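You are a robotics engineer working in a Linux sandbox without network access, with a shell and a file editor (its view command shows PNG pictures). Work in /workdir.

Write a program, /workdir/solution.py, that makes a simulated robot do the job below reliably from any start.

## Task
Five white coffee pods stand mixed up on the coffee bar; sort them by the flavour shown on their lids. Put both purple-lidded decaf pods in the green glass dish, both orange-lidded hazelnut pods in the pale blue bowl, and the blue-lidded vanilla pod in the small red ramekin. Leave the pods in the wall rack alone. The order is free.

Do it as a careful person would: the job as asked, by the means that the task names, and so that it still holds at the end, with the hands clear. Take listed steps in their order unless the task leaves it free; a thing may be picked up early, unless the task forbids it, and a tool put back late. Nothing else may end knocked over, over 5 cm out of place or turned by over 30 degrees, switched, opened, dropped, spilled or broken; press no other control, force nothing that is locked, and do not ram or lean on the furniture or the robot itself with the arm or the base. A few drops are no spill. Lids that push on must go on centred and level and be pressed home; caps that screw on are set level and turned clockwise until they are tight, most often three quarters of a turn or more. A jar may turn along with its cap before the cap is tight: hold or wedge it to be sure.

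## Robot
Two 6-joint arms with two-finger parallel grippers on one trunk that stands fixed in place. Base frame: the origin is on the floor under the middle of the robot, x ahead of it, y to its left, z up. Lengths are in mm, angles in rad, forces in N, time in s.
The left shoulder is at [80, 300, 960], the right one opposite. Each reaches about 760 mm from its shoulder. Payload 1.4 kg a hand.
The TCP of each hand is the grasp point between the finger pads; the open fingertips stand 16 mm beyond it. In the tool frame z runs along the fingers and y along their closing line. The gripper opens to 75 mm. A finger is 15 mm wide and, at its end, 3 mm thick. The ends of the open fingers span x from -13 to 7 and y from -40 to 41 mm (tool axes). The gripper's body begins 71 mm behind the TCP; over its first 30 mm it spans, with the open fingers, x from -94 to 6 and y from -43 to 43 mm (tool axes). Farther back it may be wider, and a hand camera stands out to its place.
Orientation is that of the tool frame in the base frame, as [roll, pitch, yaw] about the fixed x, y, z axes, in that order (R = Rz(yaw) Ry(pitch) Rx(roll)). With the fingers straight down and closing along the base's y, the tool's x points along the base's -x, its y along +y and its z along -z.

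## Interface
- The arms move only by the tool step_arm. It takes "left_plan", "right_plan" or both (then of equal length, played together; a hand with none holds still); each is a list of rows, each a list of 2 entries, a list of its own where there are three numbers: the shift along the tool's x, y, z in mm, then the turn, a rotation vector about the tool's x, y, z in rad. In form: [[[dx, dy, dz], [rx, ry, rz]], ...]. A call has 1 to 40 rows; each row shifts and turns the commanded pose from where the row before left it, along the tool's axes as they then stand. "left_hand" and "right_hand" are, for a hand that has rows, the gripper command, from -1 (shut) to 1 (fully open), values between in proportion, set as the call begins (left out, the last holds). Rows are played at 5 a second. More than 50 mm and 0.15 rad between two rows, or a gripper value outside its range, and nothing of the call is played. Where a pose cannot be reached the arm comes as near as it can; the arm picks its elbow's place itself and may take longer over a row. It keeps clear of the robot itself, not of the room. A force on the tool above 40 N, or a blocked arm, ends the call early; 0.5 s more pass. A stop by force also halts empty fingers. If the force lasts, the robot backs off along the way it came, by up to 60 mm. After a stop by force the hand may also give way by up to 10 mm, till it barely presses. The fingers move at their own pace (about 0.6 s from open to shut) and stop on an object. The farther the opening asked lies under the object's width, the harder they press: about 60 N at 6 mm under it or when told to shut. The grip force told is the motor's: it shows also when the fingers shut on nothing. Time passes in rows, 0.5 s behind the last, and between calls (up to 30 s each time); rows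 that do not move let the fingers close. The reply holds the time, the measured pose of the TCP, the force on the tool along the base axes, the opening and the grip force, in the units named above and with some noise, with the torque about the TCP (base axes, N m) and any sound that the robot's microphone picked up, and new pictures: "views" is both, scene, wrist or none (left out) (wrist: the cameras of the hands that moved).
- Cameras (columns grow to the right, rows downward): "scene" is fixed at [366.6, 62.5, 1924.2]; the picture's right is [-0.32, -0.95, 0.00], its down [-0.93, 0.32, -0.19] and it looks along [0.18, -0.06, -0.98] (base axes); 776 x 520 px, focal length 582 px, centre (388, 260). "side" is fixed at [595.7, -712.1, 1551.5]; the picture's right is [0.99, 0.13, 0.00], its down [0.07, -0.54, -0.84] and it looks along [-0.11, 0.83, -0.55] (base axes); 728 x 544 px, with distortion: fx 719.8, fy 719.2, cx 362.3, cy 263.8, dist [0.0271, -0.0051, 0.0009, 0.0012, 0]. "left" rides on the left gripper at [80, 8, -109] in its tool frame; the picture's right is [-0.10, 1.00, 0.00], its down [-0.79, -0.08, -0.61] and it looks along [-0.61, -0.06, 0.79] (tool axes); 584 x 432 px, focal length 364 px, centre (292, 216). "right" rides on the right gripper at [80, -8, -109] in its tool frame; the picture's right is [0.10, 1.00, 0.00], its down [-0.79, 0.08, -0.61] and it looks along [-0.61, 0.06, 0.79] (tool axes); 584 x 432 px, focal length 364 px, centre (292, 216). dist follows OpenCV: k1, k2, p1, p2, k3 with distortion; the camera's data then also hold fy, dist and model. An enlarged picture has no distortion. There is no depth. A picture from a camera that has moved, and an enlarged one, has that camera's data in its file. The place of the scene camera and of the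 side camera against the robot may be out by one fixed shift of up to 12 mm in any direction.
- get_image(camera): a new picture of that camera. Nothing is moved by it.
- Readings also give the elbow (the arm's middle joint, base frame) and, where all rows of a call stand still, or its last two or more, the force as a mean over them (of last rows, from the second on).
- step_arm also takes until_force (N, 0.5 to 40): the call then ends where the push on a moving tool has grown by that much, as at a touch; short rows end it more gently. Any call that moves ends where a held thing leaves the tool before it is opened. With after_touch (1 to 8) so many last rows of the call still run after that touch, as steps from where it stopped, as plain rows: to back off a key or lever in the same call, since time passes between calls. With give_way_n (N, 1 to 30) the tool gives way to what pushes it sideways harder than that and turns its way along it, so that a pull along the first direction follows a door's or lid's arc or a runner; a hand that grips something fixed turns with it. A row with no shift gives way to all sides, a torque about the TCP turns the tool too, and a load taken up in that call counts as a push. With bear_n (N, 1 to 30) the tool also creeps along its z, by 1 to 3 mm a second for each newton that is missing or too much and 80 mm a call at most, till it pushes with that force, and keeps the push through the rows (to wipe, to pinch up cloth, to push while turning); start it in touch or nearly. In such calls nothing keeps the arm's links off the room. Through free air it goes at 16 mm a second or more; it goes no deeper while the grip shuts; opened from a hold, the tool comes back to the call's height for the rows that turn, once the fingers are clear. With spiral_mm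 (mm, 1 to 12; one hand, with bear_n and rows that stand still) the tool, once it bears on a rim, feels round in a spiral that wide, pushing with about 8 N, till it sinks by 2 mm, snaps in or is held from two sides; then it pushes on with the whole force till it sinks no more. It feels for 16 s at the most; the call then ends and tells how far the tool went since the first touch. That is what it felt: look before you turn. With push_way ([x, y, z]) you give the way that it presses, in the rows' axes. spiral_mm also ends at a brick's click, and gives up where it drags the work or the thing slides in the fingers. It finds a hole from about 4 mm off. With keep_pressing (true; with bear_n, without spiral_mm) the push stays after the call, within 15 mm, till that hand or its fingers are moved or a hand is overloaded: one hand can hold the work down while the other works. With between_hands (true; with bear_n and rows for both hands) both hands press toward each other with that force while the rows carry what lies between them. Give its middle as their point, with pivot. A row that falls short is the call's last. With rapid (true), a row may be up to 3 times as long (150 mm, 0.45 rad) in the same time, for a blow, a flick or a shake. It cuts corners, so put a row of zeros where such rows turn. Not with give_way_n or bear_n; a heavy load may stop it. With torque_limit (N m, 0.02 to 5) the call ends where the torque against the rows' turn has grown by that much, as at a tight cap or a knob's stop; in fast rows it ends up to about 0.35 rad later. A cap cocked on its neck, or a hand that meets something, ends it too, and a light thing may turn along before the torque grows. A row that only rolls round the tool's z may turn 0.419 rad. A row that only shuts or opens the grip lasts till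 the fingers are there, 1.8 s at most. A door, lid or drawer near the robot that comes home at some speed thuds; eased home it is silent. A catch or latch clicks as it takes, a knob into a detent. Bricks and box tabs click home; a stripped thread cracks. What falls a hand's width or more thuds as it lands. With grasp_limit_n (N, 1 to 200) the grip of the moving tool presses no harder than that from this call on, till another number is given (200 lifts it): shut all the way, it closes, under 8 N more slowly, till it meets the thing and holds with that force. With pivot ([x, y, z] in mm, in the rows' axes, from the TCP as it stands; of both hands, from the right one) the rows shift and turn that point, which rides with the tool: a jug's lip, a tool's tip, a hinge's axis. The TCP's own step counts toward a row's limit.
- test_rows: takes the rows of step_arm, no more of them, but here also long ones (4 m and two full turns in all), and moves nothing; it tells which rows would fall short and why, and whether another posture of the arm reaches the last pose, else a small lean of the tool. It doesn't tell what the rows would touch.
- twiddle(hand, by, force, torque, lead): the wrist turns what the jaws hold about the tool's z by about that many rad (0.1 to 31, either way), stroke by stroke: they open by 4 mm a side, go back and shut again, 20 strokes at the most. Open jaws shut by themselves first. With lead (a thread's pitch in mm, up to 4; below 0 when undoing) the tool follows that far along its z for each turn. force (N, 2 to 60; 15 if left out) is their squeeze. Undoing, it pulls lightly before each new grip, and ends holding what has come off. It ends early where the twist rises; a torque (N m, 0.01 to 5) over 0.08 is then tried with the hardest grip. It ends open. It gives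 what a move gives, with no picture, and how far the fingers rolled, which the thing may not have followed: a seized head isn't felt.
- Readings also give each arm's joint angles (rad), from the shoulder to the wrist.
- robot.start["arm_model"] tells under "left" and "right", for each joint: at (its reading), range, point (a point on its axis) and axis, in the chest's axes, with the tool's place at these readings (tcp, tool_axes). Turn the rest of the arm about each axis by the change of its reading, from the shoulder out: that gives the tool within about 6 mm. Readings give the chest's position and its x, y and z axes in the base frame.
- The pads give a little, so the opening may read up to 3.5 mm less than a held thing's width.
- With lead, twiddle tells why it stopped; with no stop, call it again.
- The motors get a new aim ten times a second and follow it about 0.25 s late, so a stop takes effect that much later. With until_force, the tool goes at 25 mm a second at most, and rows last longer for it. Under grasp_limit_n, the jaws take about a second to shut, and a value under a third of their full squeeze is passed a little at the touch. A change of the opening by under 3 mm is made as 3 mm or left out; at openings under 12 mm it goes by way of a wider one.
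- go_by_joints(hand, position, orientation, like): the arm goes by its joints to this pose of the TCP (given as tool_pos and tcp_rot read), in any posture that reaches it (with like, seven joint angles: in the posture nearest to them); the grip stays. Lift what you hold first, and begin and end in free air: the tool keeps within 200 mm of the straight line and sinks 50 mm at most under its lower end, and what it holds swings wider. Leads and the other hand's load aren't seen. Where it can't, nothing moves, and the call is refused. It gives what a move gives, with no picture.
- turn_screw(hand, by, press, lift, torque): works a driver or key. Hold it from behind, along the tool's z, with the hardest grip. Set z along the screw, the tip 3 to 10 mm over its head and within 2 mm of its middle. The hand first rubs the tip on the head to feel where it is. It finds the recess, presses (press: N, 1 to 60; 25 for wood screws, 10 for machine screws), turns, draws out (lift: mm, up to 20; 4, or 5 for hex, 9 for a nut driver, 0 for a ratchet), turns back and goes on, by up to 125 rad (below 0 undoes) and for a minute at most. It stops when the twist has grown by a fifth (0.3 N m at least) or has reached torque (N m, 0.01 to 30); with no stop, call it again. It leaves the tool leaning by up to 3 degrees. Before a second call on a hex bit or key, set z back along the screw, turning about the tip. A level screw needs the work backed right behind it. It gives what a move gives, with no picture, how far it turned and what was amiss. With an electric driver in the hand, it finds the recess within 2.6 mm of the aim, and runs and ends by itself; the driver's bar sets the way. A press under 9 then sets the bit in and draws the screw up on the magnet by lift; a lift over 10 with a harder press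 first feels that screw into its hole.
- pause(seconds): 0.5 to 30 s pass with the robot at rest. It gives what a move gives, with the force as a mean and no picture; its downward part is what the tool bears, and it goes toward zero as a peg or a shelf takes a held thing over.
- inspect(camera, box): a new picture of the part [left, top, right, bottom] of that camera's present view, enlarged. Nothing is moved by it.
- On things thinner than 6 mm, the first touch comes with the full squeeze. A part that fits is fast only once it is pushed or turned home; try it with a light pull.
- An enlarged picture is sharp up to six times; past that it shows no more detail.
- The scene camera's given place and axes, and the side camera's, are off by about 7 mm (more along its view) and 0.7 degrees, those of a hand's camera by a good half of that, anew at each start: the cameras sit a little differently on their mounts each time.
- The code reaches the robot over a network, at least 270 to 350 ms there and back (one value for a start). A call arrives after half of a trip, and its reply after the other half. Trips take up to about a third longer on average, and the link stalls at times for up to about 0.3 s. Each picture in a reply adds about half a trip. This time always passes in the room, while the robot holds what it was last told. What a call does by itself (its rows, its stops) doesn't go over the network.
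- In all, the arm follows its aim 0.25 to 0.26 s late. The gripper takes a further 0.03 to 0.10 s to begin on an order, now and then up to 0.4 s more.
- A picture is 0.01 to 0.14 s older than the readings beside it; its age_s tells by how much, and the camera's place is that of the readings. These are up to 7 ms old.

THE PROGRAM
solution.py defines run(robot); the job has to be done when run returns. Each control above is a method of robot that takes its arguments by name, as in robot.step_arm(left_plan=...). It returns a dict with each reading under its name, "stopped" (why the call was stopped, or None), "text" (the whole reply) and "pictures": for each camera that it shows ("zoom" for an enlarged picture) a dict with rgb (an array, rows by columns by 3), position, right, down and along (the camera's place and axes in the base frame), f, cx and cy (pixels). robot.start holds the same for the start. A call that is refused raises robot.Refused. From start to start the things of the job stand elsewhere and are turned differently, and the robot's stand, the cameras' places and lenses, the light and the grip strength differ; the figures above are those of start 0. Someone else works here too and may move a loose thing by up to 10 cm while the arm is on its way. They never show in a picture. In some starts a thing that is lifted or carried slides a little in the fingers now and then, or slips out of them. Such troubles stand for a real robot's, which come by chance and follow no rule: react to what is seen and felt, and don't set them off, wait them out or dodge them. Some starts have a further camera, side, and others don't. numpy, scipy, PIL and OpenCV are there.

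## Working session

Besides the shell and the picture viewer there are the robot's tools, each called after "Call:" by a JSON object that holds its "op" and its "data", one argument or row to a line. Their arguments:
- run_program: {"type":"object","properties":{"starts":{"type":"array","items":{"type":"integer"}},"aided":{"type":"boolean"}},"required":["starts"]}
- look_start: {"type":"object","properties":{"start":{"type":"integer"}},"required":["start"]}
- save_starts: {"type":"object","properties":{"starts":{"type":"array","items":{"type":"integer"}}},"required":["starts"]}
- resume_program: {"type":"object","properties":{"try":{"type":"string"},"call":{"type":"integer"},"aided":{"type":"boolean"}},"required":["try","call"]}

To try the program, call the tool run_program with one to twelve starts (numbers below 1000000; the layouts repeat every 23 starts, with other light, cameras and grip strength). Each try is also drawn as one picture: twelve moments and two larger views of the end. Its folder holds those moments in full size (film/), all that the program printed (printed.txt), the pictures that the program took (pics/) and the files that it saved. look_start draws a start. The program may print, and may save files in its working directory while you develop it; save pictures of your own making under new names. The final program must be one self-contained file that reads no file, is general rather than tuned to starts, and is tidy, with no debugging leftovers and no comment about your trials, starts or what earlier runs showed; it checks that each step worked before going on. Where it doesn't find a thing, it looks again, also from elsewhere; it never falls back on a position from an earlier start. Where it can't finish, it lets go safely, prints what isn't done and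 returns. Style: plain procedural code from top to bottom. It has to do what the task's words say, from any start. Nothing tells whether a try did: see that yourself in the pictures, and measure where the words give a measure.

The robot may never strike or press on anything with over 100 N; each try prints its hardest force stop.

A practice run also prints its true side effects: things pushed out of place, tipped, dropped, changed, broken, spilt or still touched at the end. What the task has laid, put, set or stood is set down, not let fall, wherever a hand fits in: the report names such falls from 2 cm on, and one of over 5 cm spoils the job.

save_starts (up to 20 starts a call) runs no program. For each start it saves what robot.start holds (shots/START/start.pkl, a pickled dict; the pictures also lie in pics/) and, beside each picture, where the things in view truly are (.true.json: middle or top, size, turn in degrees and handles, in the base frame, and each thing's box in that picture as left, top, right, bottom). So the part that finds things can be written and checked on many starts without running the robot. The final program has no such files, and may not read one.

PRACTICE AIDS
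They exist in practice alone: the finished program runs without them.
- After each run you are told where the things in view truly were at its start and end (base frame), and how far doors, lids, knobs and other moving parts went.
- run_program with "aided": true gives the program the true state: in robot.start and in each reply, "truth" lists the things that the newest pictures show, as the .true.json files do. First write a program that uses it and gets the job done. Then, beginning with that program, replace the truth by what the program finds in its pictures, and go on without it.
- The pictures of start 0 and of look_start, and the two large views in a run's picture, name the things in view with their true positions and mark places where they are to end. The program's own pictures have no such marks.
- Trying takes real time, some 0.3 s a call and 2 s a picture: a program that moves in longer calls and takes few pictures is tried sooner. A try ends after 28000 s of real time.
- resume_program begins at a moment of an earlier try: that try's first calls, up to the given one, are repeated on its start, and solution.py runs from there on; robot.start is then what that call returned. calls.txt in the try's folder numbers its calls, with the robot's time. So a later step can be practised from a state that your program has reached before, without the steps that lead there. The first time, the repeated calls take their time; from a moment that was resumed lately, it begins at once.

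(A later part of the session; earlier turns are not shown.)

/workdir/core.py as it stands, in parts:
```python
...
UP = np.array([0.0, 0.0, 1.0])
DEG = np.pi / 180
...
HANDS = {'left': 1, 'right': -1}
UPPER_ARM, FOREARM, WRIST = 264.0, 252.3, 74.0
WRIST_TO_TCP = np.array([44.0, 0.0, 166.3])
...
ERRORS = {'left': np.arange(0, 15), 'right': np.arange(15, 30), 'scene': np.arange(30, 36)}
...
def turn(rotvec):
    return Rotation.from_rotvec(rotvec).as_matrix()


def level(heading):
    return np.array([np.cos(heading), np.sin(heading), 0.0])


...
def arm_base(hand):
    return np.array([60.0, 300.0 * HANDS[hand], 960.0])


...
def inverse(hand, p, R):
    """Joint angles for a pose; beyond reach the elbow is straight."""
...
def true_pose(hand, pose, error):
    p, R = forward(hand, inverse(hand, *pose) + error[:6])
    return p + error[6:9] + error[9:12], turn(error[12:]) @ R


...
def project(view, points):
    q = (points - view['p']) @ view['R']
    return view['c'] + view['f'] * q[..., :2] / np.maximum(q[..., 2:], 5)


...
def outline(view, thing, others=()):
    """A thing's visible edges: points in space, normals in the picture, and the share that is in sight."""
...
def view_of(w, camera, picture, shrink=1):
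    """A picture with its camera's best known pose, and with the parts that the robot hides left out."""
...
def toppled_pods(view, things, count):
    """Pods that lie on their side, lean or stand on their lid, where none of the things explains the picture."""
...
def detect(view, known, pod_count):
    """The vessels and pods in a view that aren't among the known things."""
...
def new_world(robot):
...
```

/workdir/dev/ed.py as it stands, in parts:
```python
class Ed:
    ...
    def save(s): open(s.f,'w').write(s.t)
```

```bash
cd /workdir && (python3 dev/t_arm.py runs/010_start{1,3,5} & python3 dev/t_arm.py runs/010_start{11,22} runs/006_start{0,2}; wait) >/dev/null; cat > dev/t_arm5.py <<'EOF'
import sys,pickle; sys.path.insert(0,'/workdir')
from core import *
np.set_printoptions(suppress=True,precision=1,linewidth=200,floatmode='fixed')
def play(path):
    s=np.zeros(6)
    for dq in np.diff(path,axis=0): s=np.clip(s+dq/0.02,-1,1)
    return s
for d in sys.argv[1:]:
    mount,x0,out=pickle.load(open(d+'/sight.pkl','rb'))
    for h in HANDS:
        O=[o for o in out if o['h']==h and o['S']]
        for o in O: o['s']=play(o['path']); o['qq']=inverse(h,*o['pose'])
        def res(x,o,white=True):
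            e=np.zeros(15); e[:9]=x[:9]; e[:6]=e[:6]*DEG; e[0]-=0.18*o['s'][0]*DEG
            p,R=true_pose(h,o['pose'],e); cp,cR=p+R@mount[h][0],R@mount[h][1]
            if white: return np.concatenate([np.linalg.cholesky(np.linalg.inv(N)).T@(seen-(P-cp)@cR) for k,P,seen,N in o['S']])
            W=[cR@np.linalg.inv(N)@cR.T for k,P,seen,N in o['S']]
            return -np.linalg.solve(sum(W),sum(Wi@cR@(seen-(P-cp)@cR) for Wi,(k,P,seen,N) in zip(W,o['S'])))
        G=[o for o in O if o['qq'][2]>42*DEG]
        x=np.zeros(9); x[:6]=x0[ERRORS[h][:6]]/DEG; x[6:9]=x0[ERRORS[h][6:9]]
        f=least_squares(lambda x:np.r_[np.concatenate([res(x,o) for o in G]),x/np.r_[1,1,1,5,5,5,[30]*3]],x,loss='soft_l1')
        E=np.array([res(f.x,o,False) for o in G]); B=[o for o in O if o['qq'][2]<=36*DEG]
        if not B: continue
        print(d[5:],h,'rms',np.sqrt((E**2).mean(0)),'dq',f.x[:6],'shift',f.x[6:])
        seen=[]
        for o in sorted(B,key=lambda o:-o['qq'][2]):
            key=tuple((o['qq'][:4]/DEG/4).round())
            if key in seen: continue
            seen.append(key)
            print('      ',o['i'],(o['qq']/DEG).round(0).astype(int),'base',res(f.x,o,False),'arm',res(f.x,o,False)@turn(o['qq'][0]*UP),''.join(s[0][0] for s in o['S']))
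EOF
python3 dev/t_arm5.py runs/011_start* runs/010_start* runs/006_start*
```

```text
011_start10 right rms [0.5 0.9 0.7] dq [-0.4  0.4  1.5 -0.2 -0.9 -0.2] shift [ 2.4 -0.1 10.5]
       55 [19 42 34 54  1  1] base [-0.2 -0.3 -0.8] arm [-0.3 -0.2 -0.8] br
       35 [16 42 28 72  1  1] base [-1.3 -0.5 -0.8] arm [-1.4 -0.1 -0.8] bp
       56 [19 51 25 44  1  1] base [-1.6 -1.0 -1.6] arm [-1.9 -0.5 -1.6] br
       37 [ 1 41 22 78  0  0] base [-2.6 -1.0  1.1] arm [-2.7 -0.9  1.1] r
011_start12 left rms [0.3 0.5 0.5] dq [-0.7  0.5  0.2 -2.8 -2.2  0.2] shift [-13.4  -2.8   6.9]
       62 [-12  46  26  62   3   0] base [-0.4 -0.5 -2.6] arm [-0.3 -0.6 -2.6] r
       63 [-20  49  20  65   3   0] base [-0.5  0.9 -2.1] arm [-0.8  0.7 -2.1] dr
011_start12 right rms [0.4 0.5 0.6] dq [-0.7  1.2  0.2  0.6 -1.3 -2.2] shift [-0.3  0.1  8.2]
       79 [18 40 27 62  2  3] base [ 0.9  2.4 -0.6] arm [ 1.6  2.0 -0.6] r
       77 [34 48 21 60  2  3] base [-2.2 -0.0 -0.0] arm [-1.9  1.2 -0.0] br
011_start13 right rms [0.5 0.3 1.1] dq [ 0.0  1.0  0.6 -0.1 -0.0  1.1] shift [-0.7 -2.0  9.4]
       62 [25 35 35 73  9 12] base [-1.2  0.4  0.7] arm [-0.9  0.9  0.7] ppr
       63 [24 40 35 69  9 12] base [-1.6  2.3  0.7] arm [-0.5  2.7  0.7] ppr
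       64 [23 45 33 66  8 11] base [-0.6  0.7  0.9] arm [-0.3  0.8  0.9] ppr
       70 [ 9 37 25 80  1  0] base [-2.9 -0.8  3.1] arm [-3.0 -0.4  3.1] dr
       85 [27 49 22 56  0  0] base [-0.3 -0.5 -0.8] arm [-0.5 -0.3 -0.8] br
       68 [23 47 21 72  9 10] base [-1.0 -1.4  0.2] arm [-1.5 -0.9  0.2] pr
011_start14 left rms [0.6 1.0 0.6] dq [ 0.2  0.6  0.8 -1.6  1.4  2.1] shift [-5.8  1.5  8.7]
       68 [-26  49  20  60  -1  -2] base [-2.8  3.8 -1.7] arm [-4.2  2.2 -1.7] d
011_start14 right rms [0.3 0.5 0.3] dq [ 0.1  0.6  0.4 -2.2  1.2  0.4] shift [-11.2   1.2   6.5]
       82 [25 37 34 73 -2 -1] base [-0.1  5.2 -1.0] arm [ 2.1  4.8 -1.0] b
       19 [10 45 22 66 -2 -1] base [-1.1 -0.1 -0.2] arm [-1.1  0.1 -0.2] r
       84 [  7  41  21  79 -11 -12] base [-1.8  1.0 -0.0] arm [-1.7  1.2 -0.0] dr
011_start15 left rms [0.7 0.8 1.1] dq [ 0.0  0.8  1.0  3.8 -0.3  1.3] shift [16.4 -0.6  7.0]
       100 [-27  40  33  54 -11 -12] base [-6.3 -3.1 -1.5] arm [-4.2 -5.7 -1.5] pr
       104 [-27  40  33  55 -11 -12] base [-7.2 -4.0 -2.2] arm [-4.6 -6.8 -2.2] pr
       52 [-2 38 32 63 10 10] base [-8.6 -6.8 -1.5] arm [-8.3 -7.1 -1.5] r
       105 [-26  48  26  43 -12 -10] base [-14.6 -11.9  -4.1] arm [ -8.0 -17.0  -4.1] r
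       174 [-23  48  25  45   0  -1] base [-13.9  -8.4  -4.6] arm [ -9.5 -13.2  -4.6] r
       109 [-23  49  24  46   0  -1] base [-14.0  -7.9  -5.0] arm [ -9.9 -12.7  -5.0] r
       70 [-23  46  23  64   0  -2] base [-16.3 -11.0  -4.0] arm [-10.6 -16.5  -4.0] pr
       76 [-23  46  21  65   0  -1] base [-18.4 -12.3  -3.9] arm [-12.2 -18.5  -3.9] pr
011_start4 left rms [0.8 0.8 0.5] dq [-0.2  0.3  0.3 -5.1  0.6 -0.7] shift [-22.4   4.5   5.9]
       95 [-14  46  26  61  -1   1] base [ 6.0 -2.4 -6.4] arm [ 6.4 -0.9 -6.4] b
011_start4 right rms [0.8 1.0 0.8] dq [-0.9  0.9  0.5  0.8 -2.2 -4.0] shift [1.9 0.2 7.2]
       61 [12 37 25 79  2  4] base [-2.4 -0.0  0.0] arm [-2.3  0.5  0.0] r
       19 [12 42 25 68  2  3] base [-1.3  1.6 -0.7] arm [-1.0  1.8 -0.7] r
011_start7 left rms [0.5 1.2 0.9] dq [-0.2  0.5  1.0 -0.6 -0.5  1.9] shift [-1.0 -0.7  8.3]
       79 [-20  46  30  49   1  -2] base [-1.0  1.2 -2.0] arm [-1.3  0.8 -2.0] dr
011_start7 right rms [0.5 0.7 0.4] dq [-0.0  0.6  0.6  0.3 -0.5  4.6] shift [ 0.3 -5.9  6.2]
       65 [15 41 29 57  1 -4] base [-2.6 -1.1 -0.5] arm [-2.8 -0.4 -0.5] dr
011_start9 left rms [0.7 1.2 0.8] dq [-0.2  0.5  0.9 -2.5 -0.6 -2.0] shift [-8.9  1.0  9.1]
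       79 [-21  51  20  55   0   2] base [-2.1  2.3 -0.8] arm [-2.8  1.4 -0.8] r
011_start9 right rms [0.5 0.7 0.5] dq [ 0.3  0.7  0.5 -0.5  1.5  0.9] shift [-3.1 -0.3  8.9]
       57 [25 49 30 59 -1 -1] base [-0.8  1.4  0.1] arm [-0.1  1.6  0.1] ppr
       64 [12 43 22 69 -1 -1] base [-0.7  1.5 -0.2] arm [-0.3  1.6 -0.2] r
       62 [25 49 22 62 -1 -1] base [-1.6  1.7 -0.8] arm [-0.7  2.2 -0.8] bp
010_start1 right rms [0.9 1.1 0.8] dq [-0.1  0.7  0.6  0.6 -0.2 -2.6] shift [2.3 0.1 7.8]
       80 [29 49 33 48  0  3] base [ 0.1  0.2 -0.8] arm [ 0.1  0.1 -0.8] pbr
       85 [29 50 22 55  0  3] base [ 0.6  0.0 -1.7] arm [ 0.6 -0.3 -1.7] br
       68 [23 50 22 52  0  2] base [-0.8 -0.5 -1.2] arm [-0.9 -0.2 -1.2] pbr
010_start11 right rms [1.0 1.0 0.6] dq [ 0.0  0.2  0.6  1.2 -0.9  0.3] shift [ 5.0 -3.0  4.9]
       55 [23 44 35 63  2  1] base [ 0.2 -1.7 -0.8] arm [-0.5 -1.7 -0.8] pr
       62 [23 45 22 70  2  1] base [ 1.3  3.1 -4.3] arm [ 2.4  2.3 -4.3] b
       64 [ 9 43 21 70  2  1] base [-1.9 -2.9 -1.4] arm [-2.3 -2.5 -1.4] r
010_start22 right rms [0.4 0.5 0.7] dq [-0.5  1.1  1.3  0.5 -1.0 -3.1] shift [ 4.5  1.3 11.1]
       58 [28 50 31 49 11 13] base [-0.8  0.1  0.8] arm [-0.6  0.4  0.8] ppr
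       22 [13 46 23 56  1  3] base [-2.7 -0.5  0.9] arm [-2.8  0.1  0.9] r
       62 [28 51 20 55 12 12] base [-1.0 -2.2 -2.0] arm [-1.9 -1.5 -2.0] pr
010_start3 right rms [0.5 0.6 0.4] dq [ 0.1  0.5  0.9  2.4  0.3 -1.4] shift [10.3  0.1  5.8]
       46 [21 46 34 65 39 48] base [-0.6  0.8 -0.2] arm [-0.2  0.9 -0.2] pd
       45 [23 44 32 71 40 51] base [-0.7  0.6 -0.2] arm [-0.4  0.8 -0.2] pr
       44 [27 43 27 80 41 54] base [-0.9  0.6 -1.0] arm [-0.5  0.9 -1.0] pdr
       36 [ 6 43 24 61  0  2] base [-5.6  2.5 -3.1] arm [-5.3  3.1 -3.1] r
       37 [ 6 51 22 46  0  1] base [-10.1   4.8  -4.1] arm [-9.6  5.7 -4.1] r
       53 [21 48 21 72 41 46] base [-5.2  4.0 -3.7] arm [-3.4  5.6 -3.7] r
010_start4 right rms [1.0 1.2 0.7] dq [-0.8  1.1  0.6  0.6 -2.3 -4.1] shift [ 1.7 -0.3  8.5]
       56 [29 40 26 81  2  4] base [-1.2 -0.3  0.1] arm [-1.2  0.3  0.1] pbpr
       20 [12 43 22 70  2  3] base [-2.4  0.0  0.2] arm [-2.4  0.5  0.2] r
       58 [12 40 20 82  2  4] base [-2.3 -0.4  0.9] arm [-2.4  0.1  0.9] r
010_start5 left rms [0.6 0.5 0.8] dq [ 0.3  0.2  0.8 -4.9  1.4  2.1] shift [-19.4   0.1   8.3]
       68 [-17  49  21  65  -1  -2] base [ 6.3  2.3 -5.9] arm [ 5.4  4.0 -5.9] r
010_start5 right rms [1.0 0.9 0.7] dq [-0.4  1.0  0.0 -2.4 -1.6 -0.1] shift [-12.6  -3.7   9.1]
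       85 [22 46 22 59  2  0] base [ 1.1  2.6 -2.9] arm [ 2.0  2.0 -2.9] r
006_start0 left rms [1.0 0.9 0.9] dq [-0.2  0.3  1.5  2.3  0.1 -1.1] shift [13.6  4.0  7.5]
       60 [-9 44 34 44 -1  1] base [-3.0  0.7 -2.3] arm [-3.0  0.2 -2.3] b
       94 [-26  46  30  46  -1   0] base [-1.8  1.5 -3.2] arm [-2.2  0.5 -3.2] dr
       98 [-26  47  26  48  -1   0] base [-3.5  1.4 -4.7] arm [-3.8 -0.3 -4.7] dr
006_start0 right rms [0.7 0.6 0.3] dq [-0.8  0.9 -0.0 -4.3 -3.8 -0.6] shift [-20.5  -6.3   9.2]
       76 [27 40 32 68  4  1] base [ 1.7  1.5 -1.8] arm [ 2.2  0.6 -1.8] bp
006_start2 left rms [0.4 0.4 1.0] dq [ 0.3  0.4  0.4 -0.5  0.7 -1.8] shift [-3.8  1.2  7.0]
       47 [-16  47  33  59  -1   2] base [-0.1  0.7 -1.7] arm [-0.3  0.6 -1.7] pr
       84 [-27  47  24  59  -1   1] base [ 0.1  0.7 -4.0] arm [-0.2  0.7 -4.0] dr
       51 [-16  48  24  63  -1   1] base [-1.0 -1.0 -4.1] arm [-0.7 -1.2 -4.1] r
006_start2 right rms [1.1 1.0 0.4] dq [-0.2  0.4 -0.0 -0.6 -1.3  3.9] shift [-3.9 -6.4  3.3]
       62 [41 34 34 82  1 -4] base [ 1.2 -0.5 -1.2] arm [ 0.6 -1.2 -1.2] pbpr
       39 [15 45 23 64  1 -4] base [-5.7 -6.5  1.9] arm [-7.2 -4.9  1.9] r
       68 [41 45 22 82  1 -4] base [-0.6 -0.1 -1.0] arm [-0.6  0.3 -1.0] r
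       70 [15 42 21 79  2 -4] base [-1.8 -2.1  1.8] arm [-2.3 -1.6  1.8] r
```

```bash
cd /workdir && python3 - <<'EOF'
s=open('dev/t_arm5.py').read()
s=s[:s.index("        E=np.array")]+'''
        for o in O:
            e=np.zeros(15); e[:9]=f.x; e[:6]*=DEG; p,R=true_pose(h,o['pose'],e)
            def slack(p,R):
                wr=p-R@WRIST_TO_TCP-arm_base(h); yaw=np.arctan2(wr[1],wr[0]); a=level(yaw); pitch=np.arctan2(R[:,2]@a,R[2,2])
                return UPPER_ARM+FOREARM-np.hypot(wr@a-20-WRIST*np.sin(pitch),wr[2]-WRIST*np.cos(pitch))
            ALL.append((slack(p,R),slack(*o['pose']),*(res(f.x,o,False)@turn(o['qq'][0]*UP)),*f.x[6:],*f.x[:6],hash(d+h)%1000))
A=np.array(ALL); np.save('dev/dev.npy',A)
import matplotlib; matplotlib.use('Agg'); import matplotlib.pyplot as P
fig,ax=P.subplots(2,3,figsize=(15,8))
for j in range(2):
  for k in range(3):
    m=A[:,1]<60; sc=ax[j,k].scatter(A[m,j],A[m,2+k],c=A[m,5],cmap='coolwarm',vmin=-20,vmax=20,s=14); ax[j,k].grid(); ax[j,k].set_title(['true slack','read slack'][j]+' '+'radial lateral z'.split()[k])
P.savefig('dev/out.png',dpi=80)
'''
s=s.replace("for d in sys.argv[1:]:","ALL=[]\nfor d in sys.argv[1:]:")
open('dev/t_arm6.py','w').write(s)
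EOF
python3 dev/t_arm6.py runs/011_start* runs/010_start* runs/006_start* 2>&1 | tail -3
```

```text
    import matplotlib; matplotlib.use('Agg'); import matplotlib.pyplot as P
    ^^^^^^^^^^^^^^^^^
ModuleNotFoundError: No module named 'matplotlib'
```

```bash
cd /workdir && python3 - <<'EOF'
import numpy as np
np.set_printoptions(suppress=True,precision=1,linewidth=200,floatmode='fixed')
A=np.load('dev/dev.npy'); dev=np.linalg.norm(A[:,2:5],axis=1)
for lo,hi in ((-20,-5),(-5,0),(0,4),(4,8),(8,12),(12,16),(16,22),(22,30),(30,45),(45,500)):
    m=(A[:,0]>=lo)&(A[:,0]<hi)
    if m.any(): print('true slack',lo,hi,m.sum(),'dev median %.1f max %.1f'%(np.median(dev[m]),dev[m].max()),'mean',A[m,2:5].mean(0))
B=A[(dev>4.5)]; B=B[np.argsort(B[:,0])]
for b in B[::2]: print(b[:2],b[2:5],'shift',b[5:8],'dq',b[8:14])
EOF
```

```text
true slack -20 -5 6 dev median 20.5 max 22.5 mean [-11.1 -16.4  -4.4]
true slack -5 0 9 dev median 16.9 max 22.0 mean [-8.1 -8.8 -4.2]
true slack 0 4 8 dev median 3.4 max 11.0 mean [-3.6 -1.0 -1.1]
true slack 4 8 15 dev median 2.2 max 8.5 mean [-1.4 -0.3 -1.1]
true slack 8 12 11 dev median 3.4 max 5.0 mean [-1.4  0.5 -0.8]
true slack 12 16 17 dev median 2.5 max 8.9 mean [-1.9 -0.5 -0.6]
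true slack 16 22 17 dev median 1.8 max 8.9 mean [ 0.2  0.2 -1.3]
true slack 22 30 10 dev median 1.8 max 9.1 mean [ 0.4  0.6 -0.7]
true slack 30 45 46 dev median 1.3 max 3.8 mean [-0.1 -0.0 -0.3]
true slack 45 500 362 dev median 0.9 max 5.6 mean [-0.1 -0.0 -0.1]
[-7.7  8.1] [-12.0 -18.4  -4.2] shift [16.4 -0.6  7.0] dq [ 0.0  0.8  1.0  3.8 -0.3  1.3]
[-5.8  9.9] [-11.2 -17.1  -4.0] shift [16.4 -0.6  7.0] dq [ 0.0  0.8  1.0  3.8 -0.3  1.3]
[-5.2 10.5] [-10.6 -16.5  -4.0] shift [16.4 -0.6  7.0] dq [ 0.0  0.8  1.0  3.8 -0.3  1.3]
[-4.9 11.0] [-10.4 -13.7  -4.7] shift [16.4 -0.6  7.0] dq [ 0.0  0.8  1.0  3.8 -0.3  1.3]
[-4.3 11.5] [ -9.9 -12.7  -5.0] shift [16.4 -0.6  7.0] dq [ 0.0  0.8  1.0  3.8 -0.3  1.3]
[-3.9 11.9] [ -9.5 -13.2  -4.6] shift [16.4 -0.6  7.0] dq [ 0.0  0.8  1.0  3.8 -0.3  1.3]
[-1.7  9.3] [-9.6  5.7 -4.1] shift [10.3  0.1  5.8] dq [ 0.1  0.5  0.9  2.4  0.3 -1.4]
[ 0.5 11.3] [-5.3  3.1 -3.1] shift [10.3  0.1  5.8] dq [ 0.1  0.5  0.9  2.4  0.3 -1.4]
[ 3.7 19.9] [-8.3 -7.1 -1.5] shift [16.4 -0.6  7.0] dq [ 0.0  0.8  1.0  3.8 -0.3  1.3]
[ 5.8 20.7] [-4.6 -6.8 -2.2] shift [16.4 -0.6  7.0] dq [ 0.0  0.8  1.0  3.8 -0.3  1.3]
[9.6 8.2] [-4.2  2.2 -1.7] shift [-5.8  1.5  8.7] dq [ 0.2  0.6  0.8 -1.6  1.4  2.1]
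[16.7 31.3] [ 2.5 -5.2 -5.6] shift [16.4 -0.6  7.0] dq [ 0.0  0.8  1.0  3.8 -0.3  1.3]
[27.3 22.8] [ 2.1  4.8 -1.0] shift [-11.2   1.2   6.5] dq [ 0.1  0.6  0.4 -2.2  1.2  0.4]
[54.9 60.7] [ 3.7  1.7 -2.0] shift [ 1.7 -0.3  8.5] dq [-0.8  1.1  0.6  0.6 -2.3 -4.1]
[123.2 129.5] [ 3.2 -4.4 -0.5] shift [6.4 1.3 7.2] dq [-0.2  0.6  1.0  1.3 -0.5 -0.8]
```

```bash
cd /workdir && sed -n '/#43 /,/#52 /p' runs/011_start4/log.txt | cut -c1-220 | grep -v "^      "; echo; sed -n '/#53 /,/#62 /p' runs/011_start13/log.txt | cut -c1-220 | grep -v "^      "; grep -A12 "^   cal" runs/011_start4/log.txt | head -5 | cut -c1-250; grep over_bar runs/011_start4/log.txt | cut -c1-300
```

```text
  #43 t115 l n14 [ 574.3  300.5 1032.4] [ 0.6 41.5] lag [-3.8  2.5  0.4] w 74.9 gf 0.1 F [-5.8, -0.5, -3.3]   
look True tool moved [0.  0.6 0.3] | S:dish2 m0.78 s1.00 d4, S:bowl1 m1.00 s0.93 d2, S:blue7 m1.00 s1.00 d3, S:rame0 m0.94 s1.00 d4, S:purp4 m0.95 s1.00 d5, bowl1 m0.75 s0.60 d1, oran6 m1.00 s1.00 d1
   target oran6 [639.1 297.6 968.8] err[ 5.1  2.6 -0.2]
  #44 t118 l n5 [605.6 300.2 998.9] [ 0.5 41.8] lag [-3.9  2.4  1.7] w 74.9 gf 0.1 F [-4.0, 0.8, -0.9]   
look True tool moved [ 0.4  0.3 -0.7] | bowl1 m0.68 s0.36 d1, oran6 m1.00 s1.00 d1
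   target oran6 [639.  297.5 968.8] err[ 5.   2.5 -0.2]
  #45 t120 l n8 [628.6 299.8 975. ] [ 0.3 41.8] lag [-3.6  2.3  3.1] w 74.9 gf 0.0 F [-7.6, 0.0, -2.5]   
look True tool moved [ 2.  -0.8 -1.8] | bowl1 m0.67 s0.26 d3, oran6 m0.98 s1.00 d4
   target oran6 [638.6 297.4 968.8] err[ 4.6  2.4 -0.2]
  #46 t122 l n2 [631.4 299.2 972.9] [ 0.4 41.9] lag [-3.   1.8  3.9] w 74.9 gf 0.0 F [-4.6, 0.1, -0.7]   
  #47 t123 l n2 [632.5 299.  967.5] [ 0.2 41.6] lag [-4.3  3.   1.7] w 74.9 gf 0.0 F [-7.0, 0.2, -1.4]   
  #48 t124 l n2 [636.7 297.  972. ] [ 0.  42.4] lag [-1.4  2.3  4.7] w 74.9 gf 0.0 F [-6.4, 1.0, -1.5]   
  #49 t126 l n2 [636.1 296.8 967.8] [ 0.1 42.1] lag [-0.2  1.7  3. ] w 74.9 gf 0.0 F [3.2, 0.0, 1.3]   
  #50 t127 l n2 [633.9 296.9 961. ] [ 0.2 41.3] lag [-1.1  1.4 -4.6] w 74.9 gf 0.1 F [1.0, -0.3, -0.6]   
== pick False
  #51 t131 l n16 [ 249.9  419.9 1084.6] [30.4 35.2] lag [-0.2 -0.  -0.4] w 74.9 gf 0.0 F [2.4, -0.2, 2.0]   
  #52 get_image

  #53 t141 l n8 [613.3 226.2 999.2] [-7.6 41.7] lag [ 0.8 -1.  -3.5] w 48.6 gf 12.8 F [10.8, -2.5, 4.3]   
  #54 t142 l n3 [617.2 225.7 993.5] [-7.6 43.2] lag [ 4.5 -1.5  3.1] w 48.6 gf 13.0 F [6.8, -0.4, 2.6]   
  #55 t143 l n2 [616.3 226.  993.8] [-7.5 44. ] lag [ 7.2 -2.4  5.6] w 48.6 gf 13.4 F [7.0, -1.1, 3.3]   
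  #56 t145 l n2 [615.4 226.6 994.4] [-7.6 44.4] lag [ 9.2 -2.7  6.3] w 48.6 gf 12.7 F [7.7, -1.5, 3.7]   
  #57 t146 l n2 [613.1 226.8 995. ] [-7.6 44.5] lag [ 9.1 -3.   6.9] w 48.6 gf 12.5 F [6.0, -1.2, 2.1]   
  #58 t148 l n4 [614.9 225.3 996.1] [-7.7 45.1] lag [10.8 -4.5  8.1] w 59.6 gf 0.0 F [0.0, -0.7, 1.1]  SHORT 
  #59 go_by_joints
== lower True
== place True
  #60 t153 l n16 [ 250.9  420.8 1086.5] [29.9 35.1] lag [0.9 0.9 1.5] w 59.6 gf 0.1 F [2.9, -1.8, 2.2]   
  #61 get_image
SURVEY 8
PLAN 0.3s ('right', 'purp4', array([587.7, -95.1, 969.6]), array([ 9.1, 36. ]))
  #62 t159 r n16 [ 539.2 -104.9 1042.5] [ 8.5 36.6] lag [ 0.8 -1.9  4.1] w 74.7 gf 0.0 F [-2.4, -1.6, -1.3]   
   cal {'left': True, 'right': False} [ 0.3 -0.1 -0.  -4.3  0.4 -1. ] [-13.9   3.1   1.8]
  #7 t19 l n14 [ 248.6  421.6 1085.9] [30.2 35.2] lag [-1.3  1.5  0.8] w 75.0 gf 0.0 F [2.5, -1.3, 0.1]   
  #8 t22 r n12 [ 409.2 -163.6 1082.2] [19.2 28.5] lag [-0.4 -1.9  2.2] w 75.0 gf 0.1 F [-4.7, -1.7, -4.2]   
over_bar None tool moved [165.  257.1  -6.1] | purp3 m1.00 s1.00 d0, blue7 m0.98 s1.00 d0, purp4 m1.00 s1.00 d0, oran5 m0.96 s0.96 d1, dish2 m0.70 s0.87 d3, rame0 m1.00 s0.88 d3, bowl1 m0.82 s0.38 d1, oran6 m0.78 s0.92 d1
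   cal {'left': True, 'right': True} [ 0.3  0.4  0.4  0.9 -1.3 -3. ] [ 9.5 -0.9  1.6]
over_bar None tool moved [ 173.  -259.8    8.8] | purp3 m0.95 s0.69 d0, blue7 m0.97 s1.00 d1, purp4 m0.95 s1.00 d0, oran5 m1.00 s1.00 d1, dish2 m0.80 s0.97 d1, rame0 m0.97 s0.73 d2, bowl1 m0.96 s0.93 d2, oran6 m1.00 s1.00 d2
over_bar None tool moved [165.  257.1  -6.1] | purp3 m1.00 s1.00 d0, blue7 m0.98 s1.00 d0, purp4 m1.00 s1.00 d0, oran5 m0.96 s0.96 d1, dish2 m0.70 s0.87 d3, rame0 m1.00 s0.88 d3, bowl1 m0.82 s0.38 d1, oran6 m0.78 s0.92 d1
```

```bash
cd /workdir
cat dev/t_survey.py; cat > dev/t_fp.py <<'EOF'
"""False positives of toppled_pods on the survey pictures of runs."""
import sys,pickle,time; sys.path.insert(0,'/workdir')
import core as C, numpy as np, cv2
from core import *
class Rb: pass
ims=[]
for d in sys.argv[2:]:
    L=pickle.load(open(d+'/log.pkl','rb')); rb=Rb(); rb.start=L[0][2]; w=new_world(rb)
    idx=[i for i,(n,k,r) in enumerate(L) if n=='get_image']
    for i in (idx[0],idx[-1]):
        w['reply']=[r for n,k,r in L[:i] if 'left_tool_pos' in r][-1]
        v=view_of(w,'scene',L[i][2]['pictures']['scene']); found=detect(v,[],5)
        t=time.time(); fp=toppled_pods(v,found,3)
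        print(d[5:],i,len(found),'%.1fs'%(time.time()-t),[(f['p'].round().tolist(),round(float(f['match']),2),f['flavour']) for f in fp],flush=True)
        if fp:
            im=v['rgb'].astype(np.uint8).copy()
            for f in fp:
                for u in project(v,outline(v,f)[0]): cv2.circle(im,tuple(np.rint(u).astype(int).tolist()),0,(255,0,0),-1)
            cv2.imwrite('dev/fp_%s_%d.png'%(d[5:],i),im[...,::-1])
EOF
rm -f dev/fp_*; (python3 dev/t_fp.py x runs/011_start* & python3 dev/t_fp.py x runs/010_start* runs/006_start*; wait)
```

```text
import sys,pickle,json,time; sys.path.insert(0,'.'); sys.path.insert(0,'dev')
import core as C, numpy as np
from vis import from_truth
class Rb: pass
rng=range(*map(int,sys.argv[1:3]))
for s in rng:
    d=pickle.load(open(f'shots/{s}/start.pkl','rb')); T=from_truth(json.load(open(f'shots/{s}/pics/000_scene.true.json')))
    rb=Rb(); rb.start=d; t0=time.time(); w=C.new_world(rb); t1=time.time()
    p,R=C.read_pose(d,'left'); pf,Rf=C.forward('left',C.inverse('left',p,R)); assert abs(pf-p).max()<1e-6 and abs(Rf-R).max()<1e-9
    v=C.view_of(w,'scene',d['pictures']['scene']); v['free'][:]=1
    F=C.detect(v,[],5); fl=iter(['purple','purple','orange','orange','blue']); out=[]
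    for t in T:
        n=next(fl) if t['kind']=='pod' else None
        c=[f for f in F if f['kind']==t['kind'] and np.linalg.norm(f['p']-t['p'])<35]
        out.append('%s:%s'%((n or t['kind'])[:3],'MISS' if not c else '%.2f'%c[0]['match']+('' if c[0].get('flavour')==n and c[0]['axis'][2]>.99 else '!!')))
    print(s,len(F),*out,[(w['mount'][h][0]-[80,8*C.HANDS[h],-109]).round().tolist() for h in C.HANDS] if s<4 else '','%.1f %.1f'%(t1-t0,time.time()-t1))
011_start10 5 8 2.4s [([762.0, -523.0, 949.0], 1.46, None), ([644.0, -498.0, 947.0], 1.34, None), ([640.0, -452.0, 943.0], 1.16, None)]
010_start1 5 8 2.5s [([447.0, 511.0, 949.0], 1.35, None), ([447.0, 591.0, 950.0], 1.33, None), ([705.0, -485.0, 951.0], 1.29, None)]
011_start10 95 8 2.3s [([738.0, -524.0, 949.0], 1.41, None), ([785.0, -518.0, 949.0], 1.38, None), ([644.0, -498.0, 948.0], 1.36, None)]
010_start1 93 8 2.5s [([705.0, -486.0, 951.0], 1.38, None), ([447.0, 511.0, 949.0], 1.35, None), ([447.0, 590.0, 951.0], 1.33, None)]
011_start12 5 8 2.5s [([625.0, -474.0, 949.0], 1.41, None), ([706.0, -348.0, 955.0], 1.41, None), ([547.0, -503.0, 951.0], 1.38, None)]
010_start11 5 8 2.4s [([478.0, -37.0, 953.0], 1.26, None), ([431.0, -143.0, 953.0], 1.21, None), ([475.0, 568.0, 951.0], 1.21, None)]
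010_start11 90 8 2.2s [([427.0, -185.0, 951.0], 1.25, None), ([475.0, 568.0, 951.0], 1.22, None), ([478.0, -37.0, 953.0], 1.21, None)]
011_start12 85 8 2.4s [([546.0, -505.0, 951.0], 1.43, None), ([625.0, -474.0, 949.0], 1.4, None), ([706.0, -348.0, 955.0], 1.39, None)]
011_start13 5 8 2.0s [([442.0, 338.0, 952.0], 1.32, None), ([441.0, 56.0, 953.0], 1.31, None), ([445.0, 384.0, 949.0], 1.3, None)]
010_start22 5 8 2.8s [([492.0, 114.0, 952.0], 1.3, None), ([738.0, 21.0, 973.0], 1.13, None), ([583.0, -527.0, 969.0], 1.12, None)]
011_start13 92 8 1.7s [([442.0, 222.0, 953.0], 1.33, None), ([442.0, 338.0, 952.0], 1.32, None), ([441.0, 56.0, 953.0], 1.32, None)]
010_start22 88 8 2.4s [([492.0, 114.0, 952.0], 1.32, None)]
011_start14 5 8 2.2s [([661.0, -362.0, 969.0], 1.33, None), ([767.0, 270.0, 952.0], 1.23, None), ([762.0, 372.0, 951.0], 1.12, None)]
010_start3 5 8 2.2s [([464.0, -41.0, 950.0], 1.19, None), ([462.0, -448.0, 950.0], 1.15, None)]
011_start14 91 8 2.0s [([765.0, 215.0, 950.0], 1.41, None), ([661.0, -362.0, 969.0], 1.33, None), ([762.0, 372.0, 951.0], 1.14, None)]
010_start3 90 8 1.8s [([464.0, -41.0, 950.0], 1.19, None), ([462.0, -447.0, 950.0], 1.13, None)]
011_start15 5 8 2.2s [([701.0, -433.0, 951.0], 1.39, None), ([570.0, -317.0, 943.0], 1.29, None), ([573.0, -364.0, 953.0], 1.25, None)]
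010_start4 5 8 2.1s [([723.0, -485.0, 950.0], 1.22, None), ([732.0, -500.0, 947.0], 1.16, None), ([709.0, -425.0, 947.0], 1.16, None)]
011_start15 189 8 2.0s [([648.0, -406.0, 951.0], 1.36, None), ([570.0, -317.0, 943.0], 1.3, None), ([573.0, -364.0, 954.0], 1.25, None)]
010_start4 171 8 1.8s [([723.0, -485.0, 950.0], 1.22, None), ([709.0, -426.0, 946.0], 1.15, None), ([732.0, -500.0, 947.0], 1.15, None)]
011_start4 5 8 2.0s [([717.0, -456.0, 950.0], 1.24, None), ([732.0, -500.0, 948.0], 1.16, None), ([728.0, -513.0, 967.0], 1.16, None)]
010_start5 5 8 2.6s [([557.0, -496.0, 951.0], 1.37, None), ([752.0, -422.0, 956.0], 1.33, None), ([705.0, -338.0, 954.0], 1.28, None)]
011_start4 101 8 1.7s [([716.0, -451.0, 947.0], 1.23, None), ([732.0, -500.0, 948.0], 1.2, None), ([723.0, -485.0, 950.0], 1.2, None)]
010_start5 92 8 2.4s [([550.0, -498.0, 948.0], 1.43, None), ([576.0, -526.0, 946.0], 1.35, None), ([752.0, -422.0, 956.0], 1.31, None)]
011_start7 5 8 2.5s [([776.0, -413.0, 955.0], 1.33, None), ([656.0, -518.0, 969.0], 1.27, None), ([477.0, -324.0, 949.0], 1.14, None)]
006_start0 5 8 2.6s [([771.0, -494.0, 948.0], 1.42, None), ([456.0, 420.0, 953.0], 1.35, None), ([666.0, -431.0, 971.0], 1.31, None)]
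011_start7 87 8 2.3s [([776.0, -413.0, 955.0], 1.36, None), ([656.0, -518.0, 969.0], 1.27, None), ([477.0, -324.0, 949.0], 1.14, None)]
006_start0 107 8 2.4s [([771.0, -494.0, 948.0], 1.38, None), ([456.0, 420.0, 953.0], 1.35, None), ([666.0, -431.0, 972.0], 1.34, None)]
011_start9 5 8 2.1s [([675.0, -336.0, 970.0], 1.29, None), ([710.0, -328.0, 969.0], 1.24, None)]
011_start9 86 8 2.1s [([679.0, -334.0, 969.0], 1.26, None), ([710.0, -329.0, 969.0], 1.24, None)]
006_start2 5 8 2.8s [([569.0, -365.0, 942.0], 1.26, None), ([677.0, -423.0, 952.0], 1.21, None), ([717.0, -423.0, 954.0], 1.2, None)]
006_start2 91 8 2.5s [([677.0, -422.0, 952.0], 1.19, None), ([569.0, -365.0, 942.0], 1.18, None), ([615.0, -508.0, 951.0], 1.18, None)]
```

```bash
cd /workdir && rm -f dev/fp_*; python3 - <<'EOF'
import pickle,cv2,numpy as np
ims=[]
for d in ('011_start10','010_start1','011_start14'):
    L=pickle.load(open('runs/%s/log.pkl'%d,'rb')); idx=[i for i,(n,k,r) in enumerate(L) if n=='get_image']
    a,b=(L[i][2]['pictures']['scene']['rgb'] for i in (idx[0],idx[-1]))
    la,lb=(cv2.GaussianBlur(cv2.cvtColor(x.astype(np.float32)/255,cv2.COLOR_RGB2Lab),(0,0),.8) for x in (a,b))
    df=np.linalg.norm(la-lb,axis=2); print(d,np.percentile(df,[50,90,99]),[round(float(L[i][2]['pictures']['scene']['rgb'].mean()),1) for i in idx])
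    ims.append(np.hstack([b[:,:600],np.repeat((df*10).clip(0,255).astype(np.uint8)[:,:600,None],3,2)]))
cv2.imwrite('dev/out.png',cv2.resize(np.vstack(ims),None,fx=.85,fy=.85,interpolation=cv2.INTER_AREA)[...,::-1])
T=L[0][2]['truth']; print((T if isinstance(T,list) else T['things'])[0])
EOF
```

```text
011_start10 [ 0.54913411  1.7813355  33.89579945] [89.9, 90.6, 90.8, 90.9, 90.7, 90.5, 90.3]
010_start1 [ 1.25727183  3.14473834 52.1132822 ] [101.2, 100.5, 100.6, 99.7, 99.5, 99.3, 99.4]
011_start14 [ 1.04562175  2.38718989 44.24912682] [115.7, 117.3, 117.5, 117.2, 116.9, 116.8, 116.8]
{'name': 'coffee pod', 'centre': [533.0, -74.0, 947.0], 'size': [51.0, 48.0, 44.0], 'yaw': -96.0, 'tilt': 0, 'foot_top_z': [925.0, 969.0]}
```

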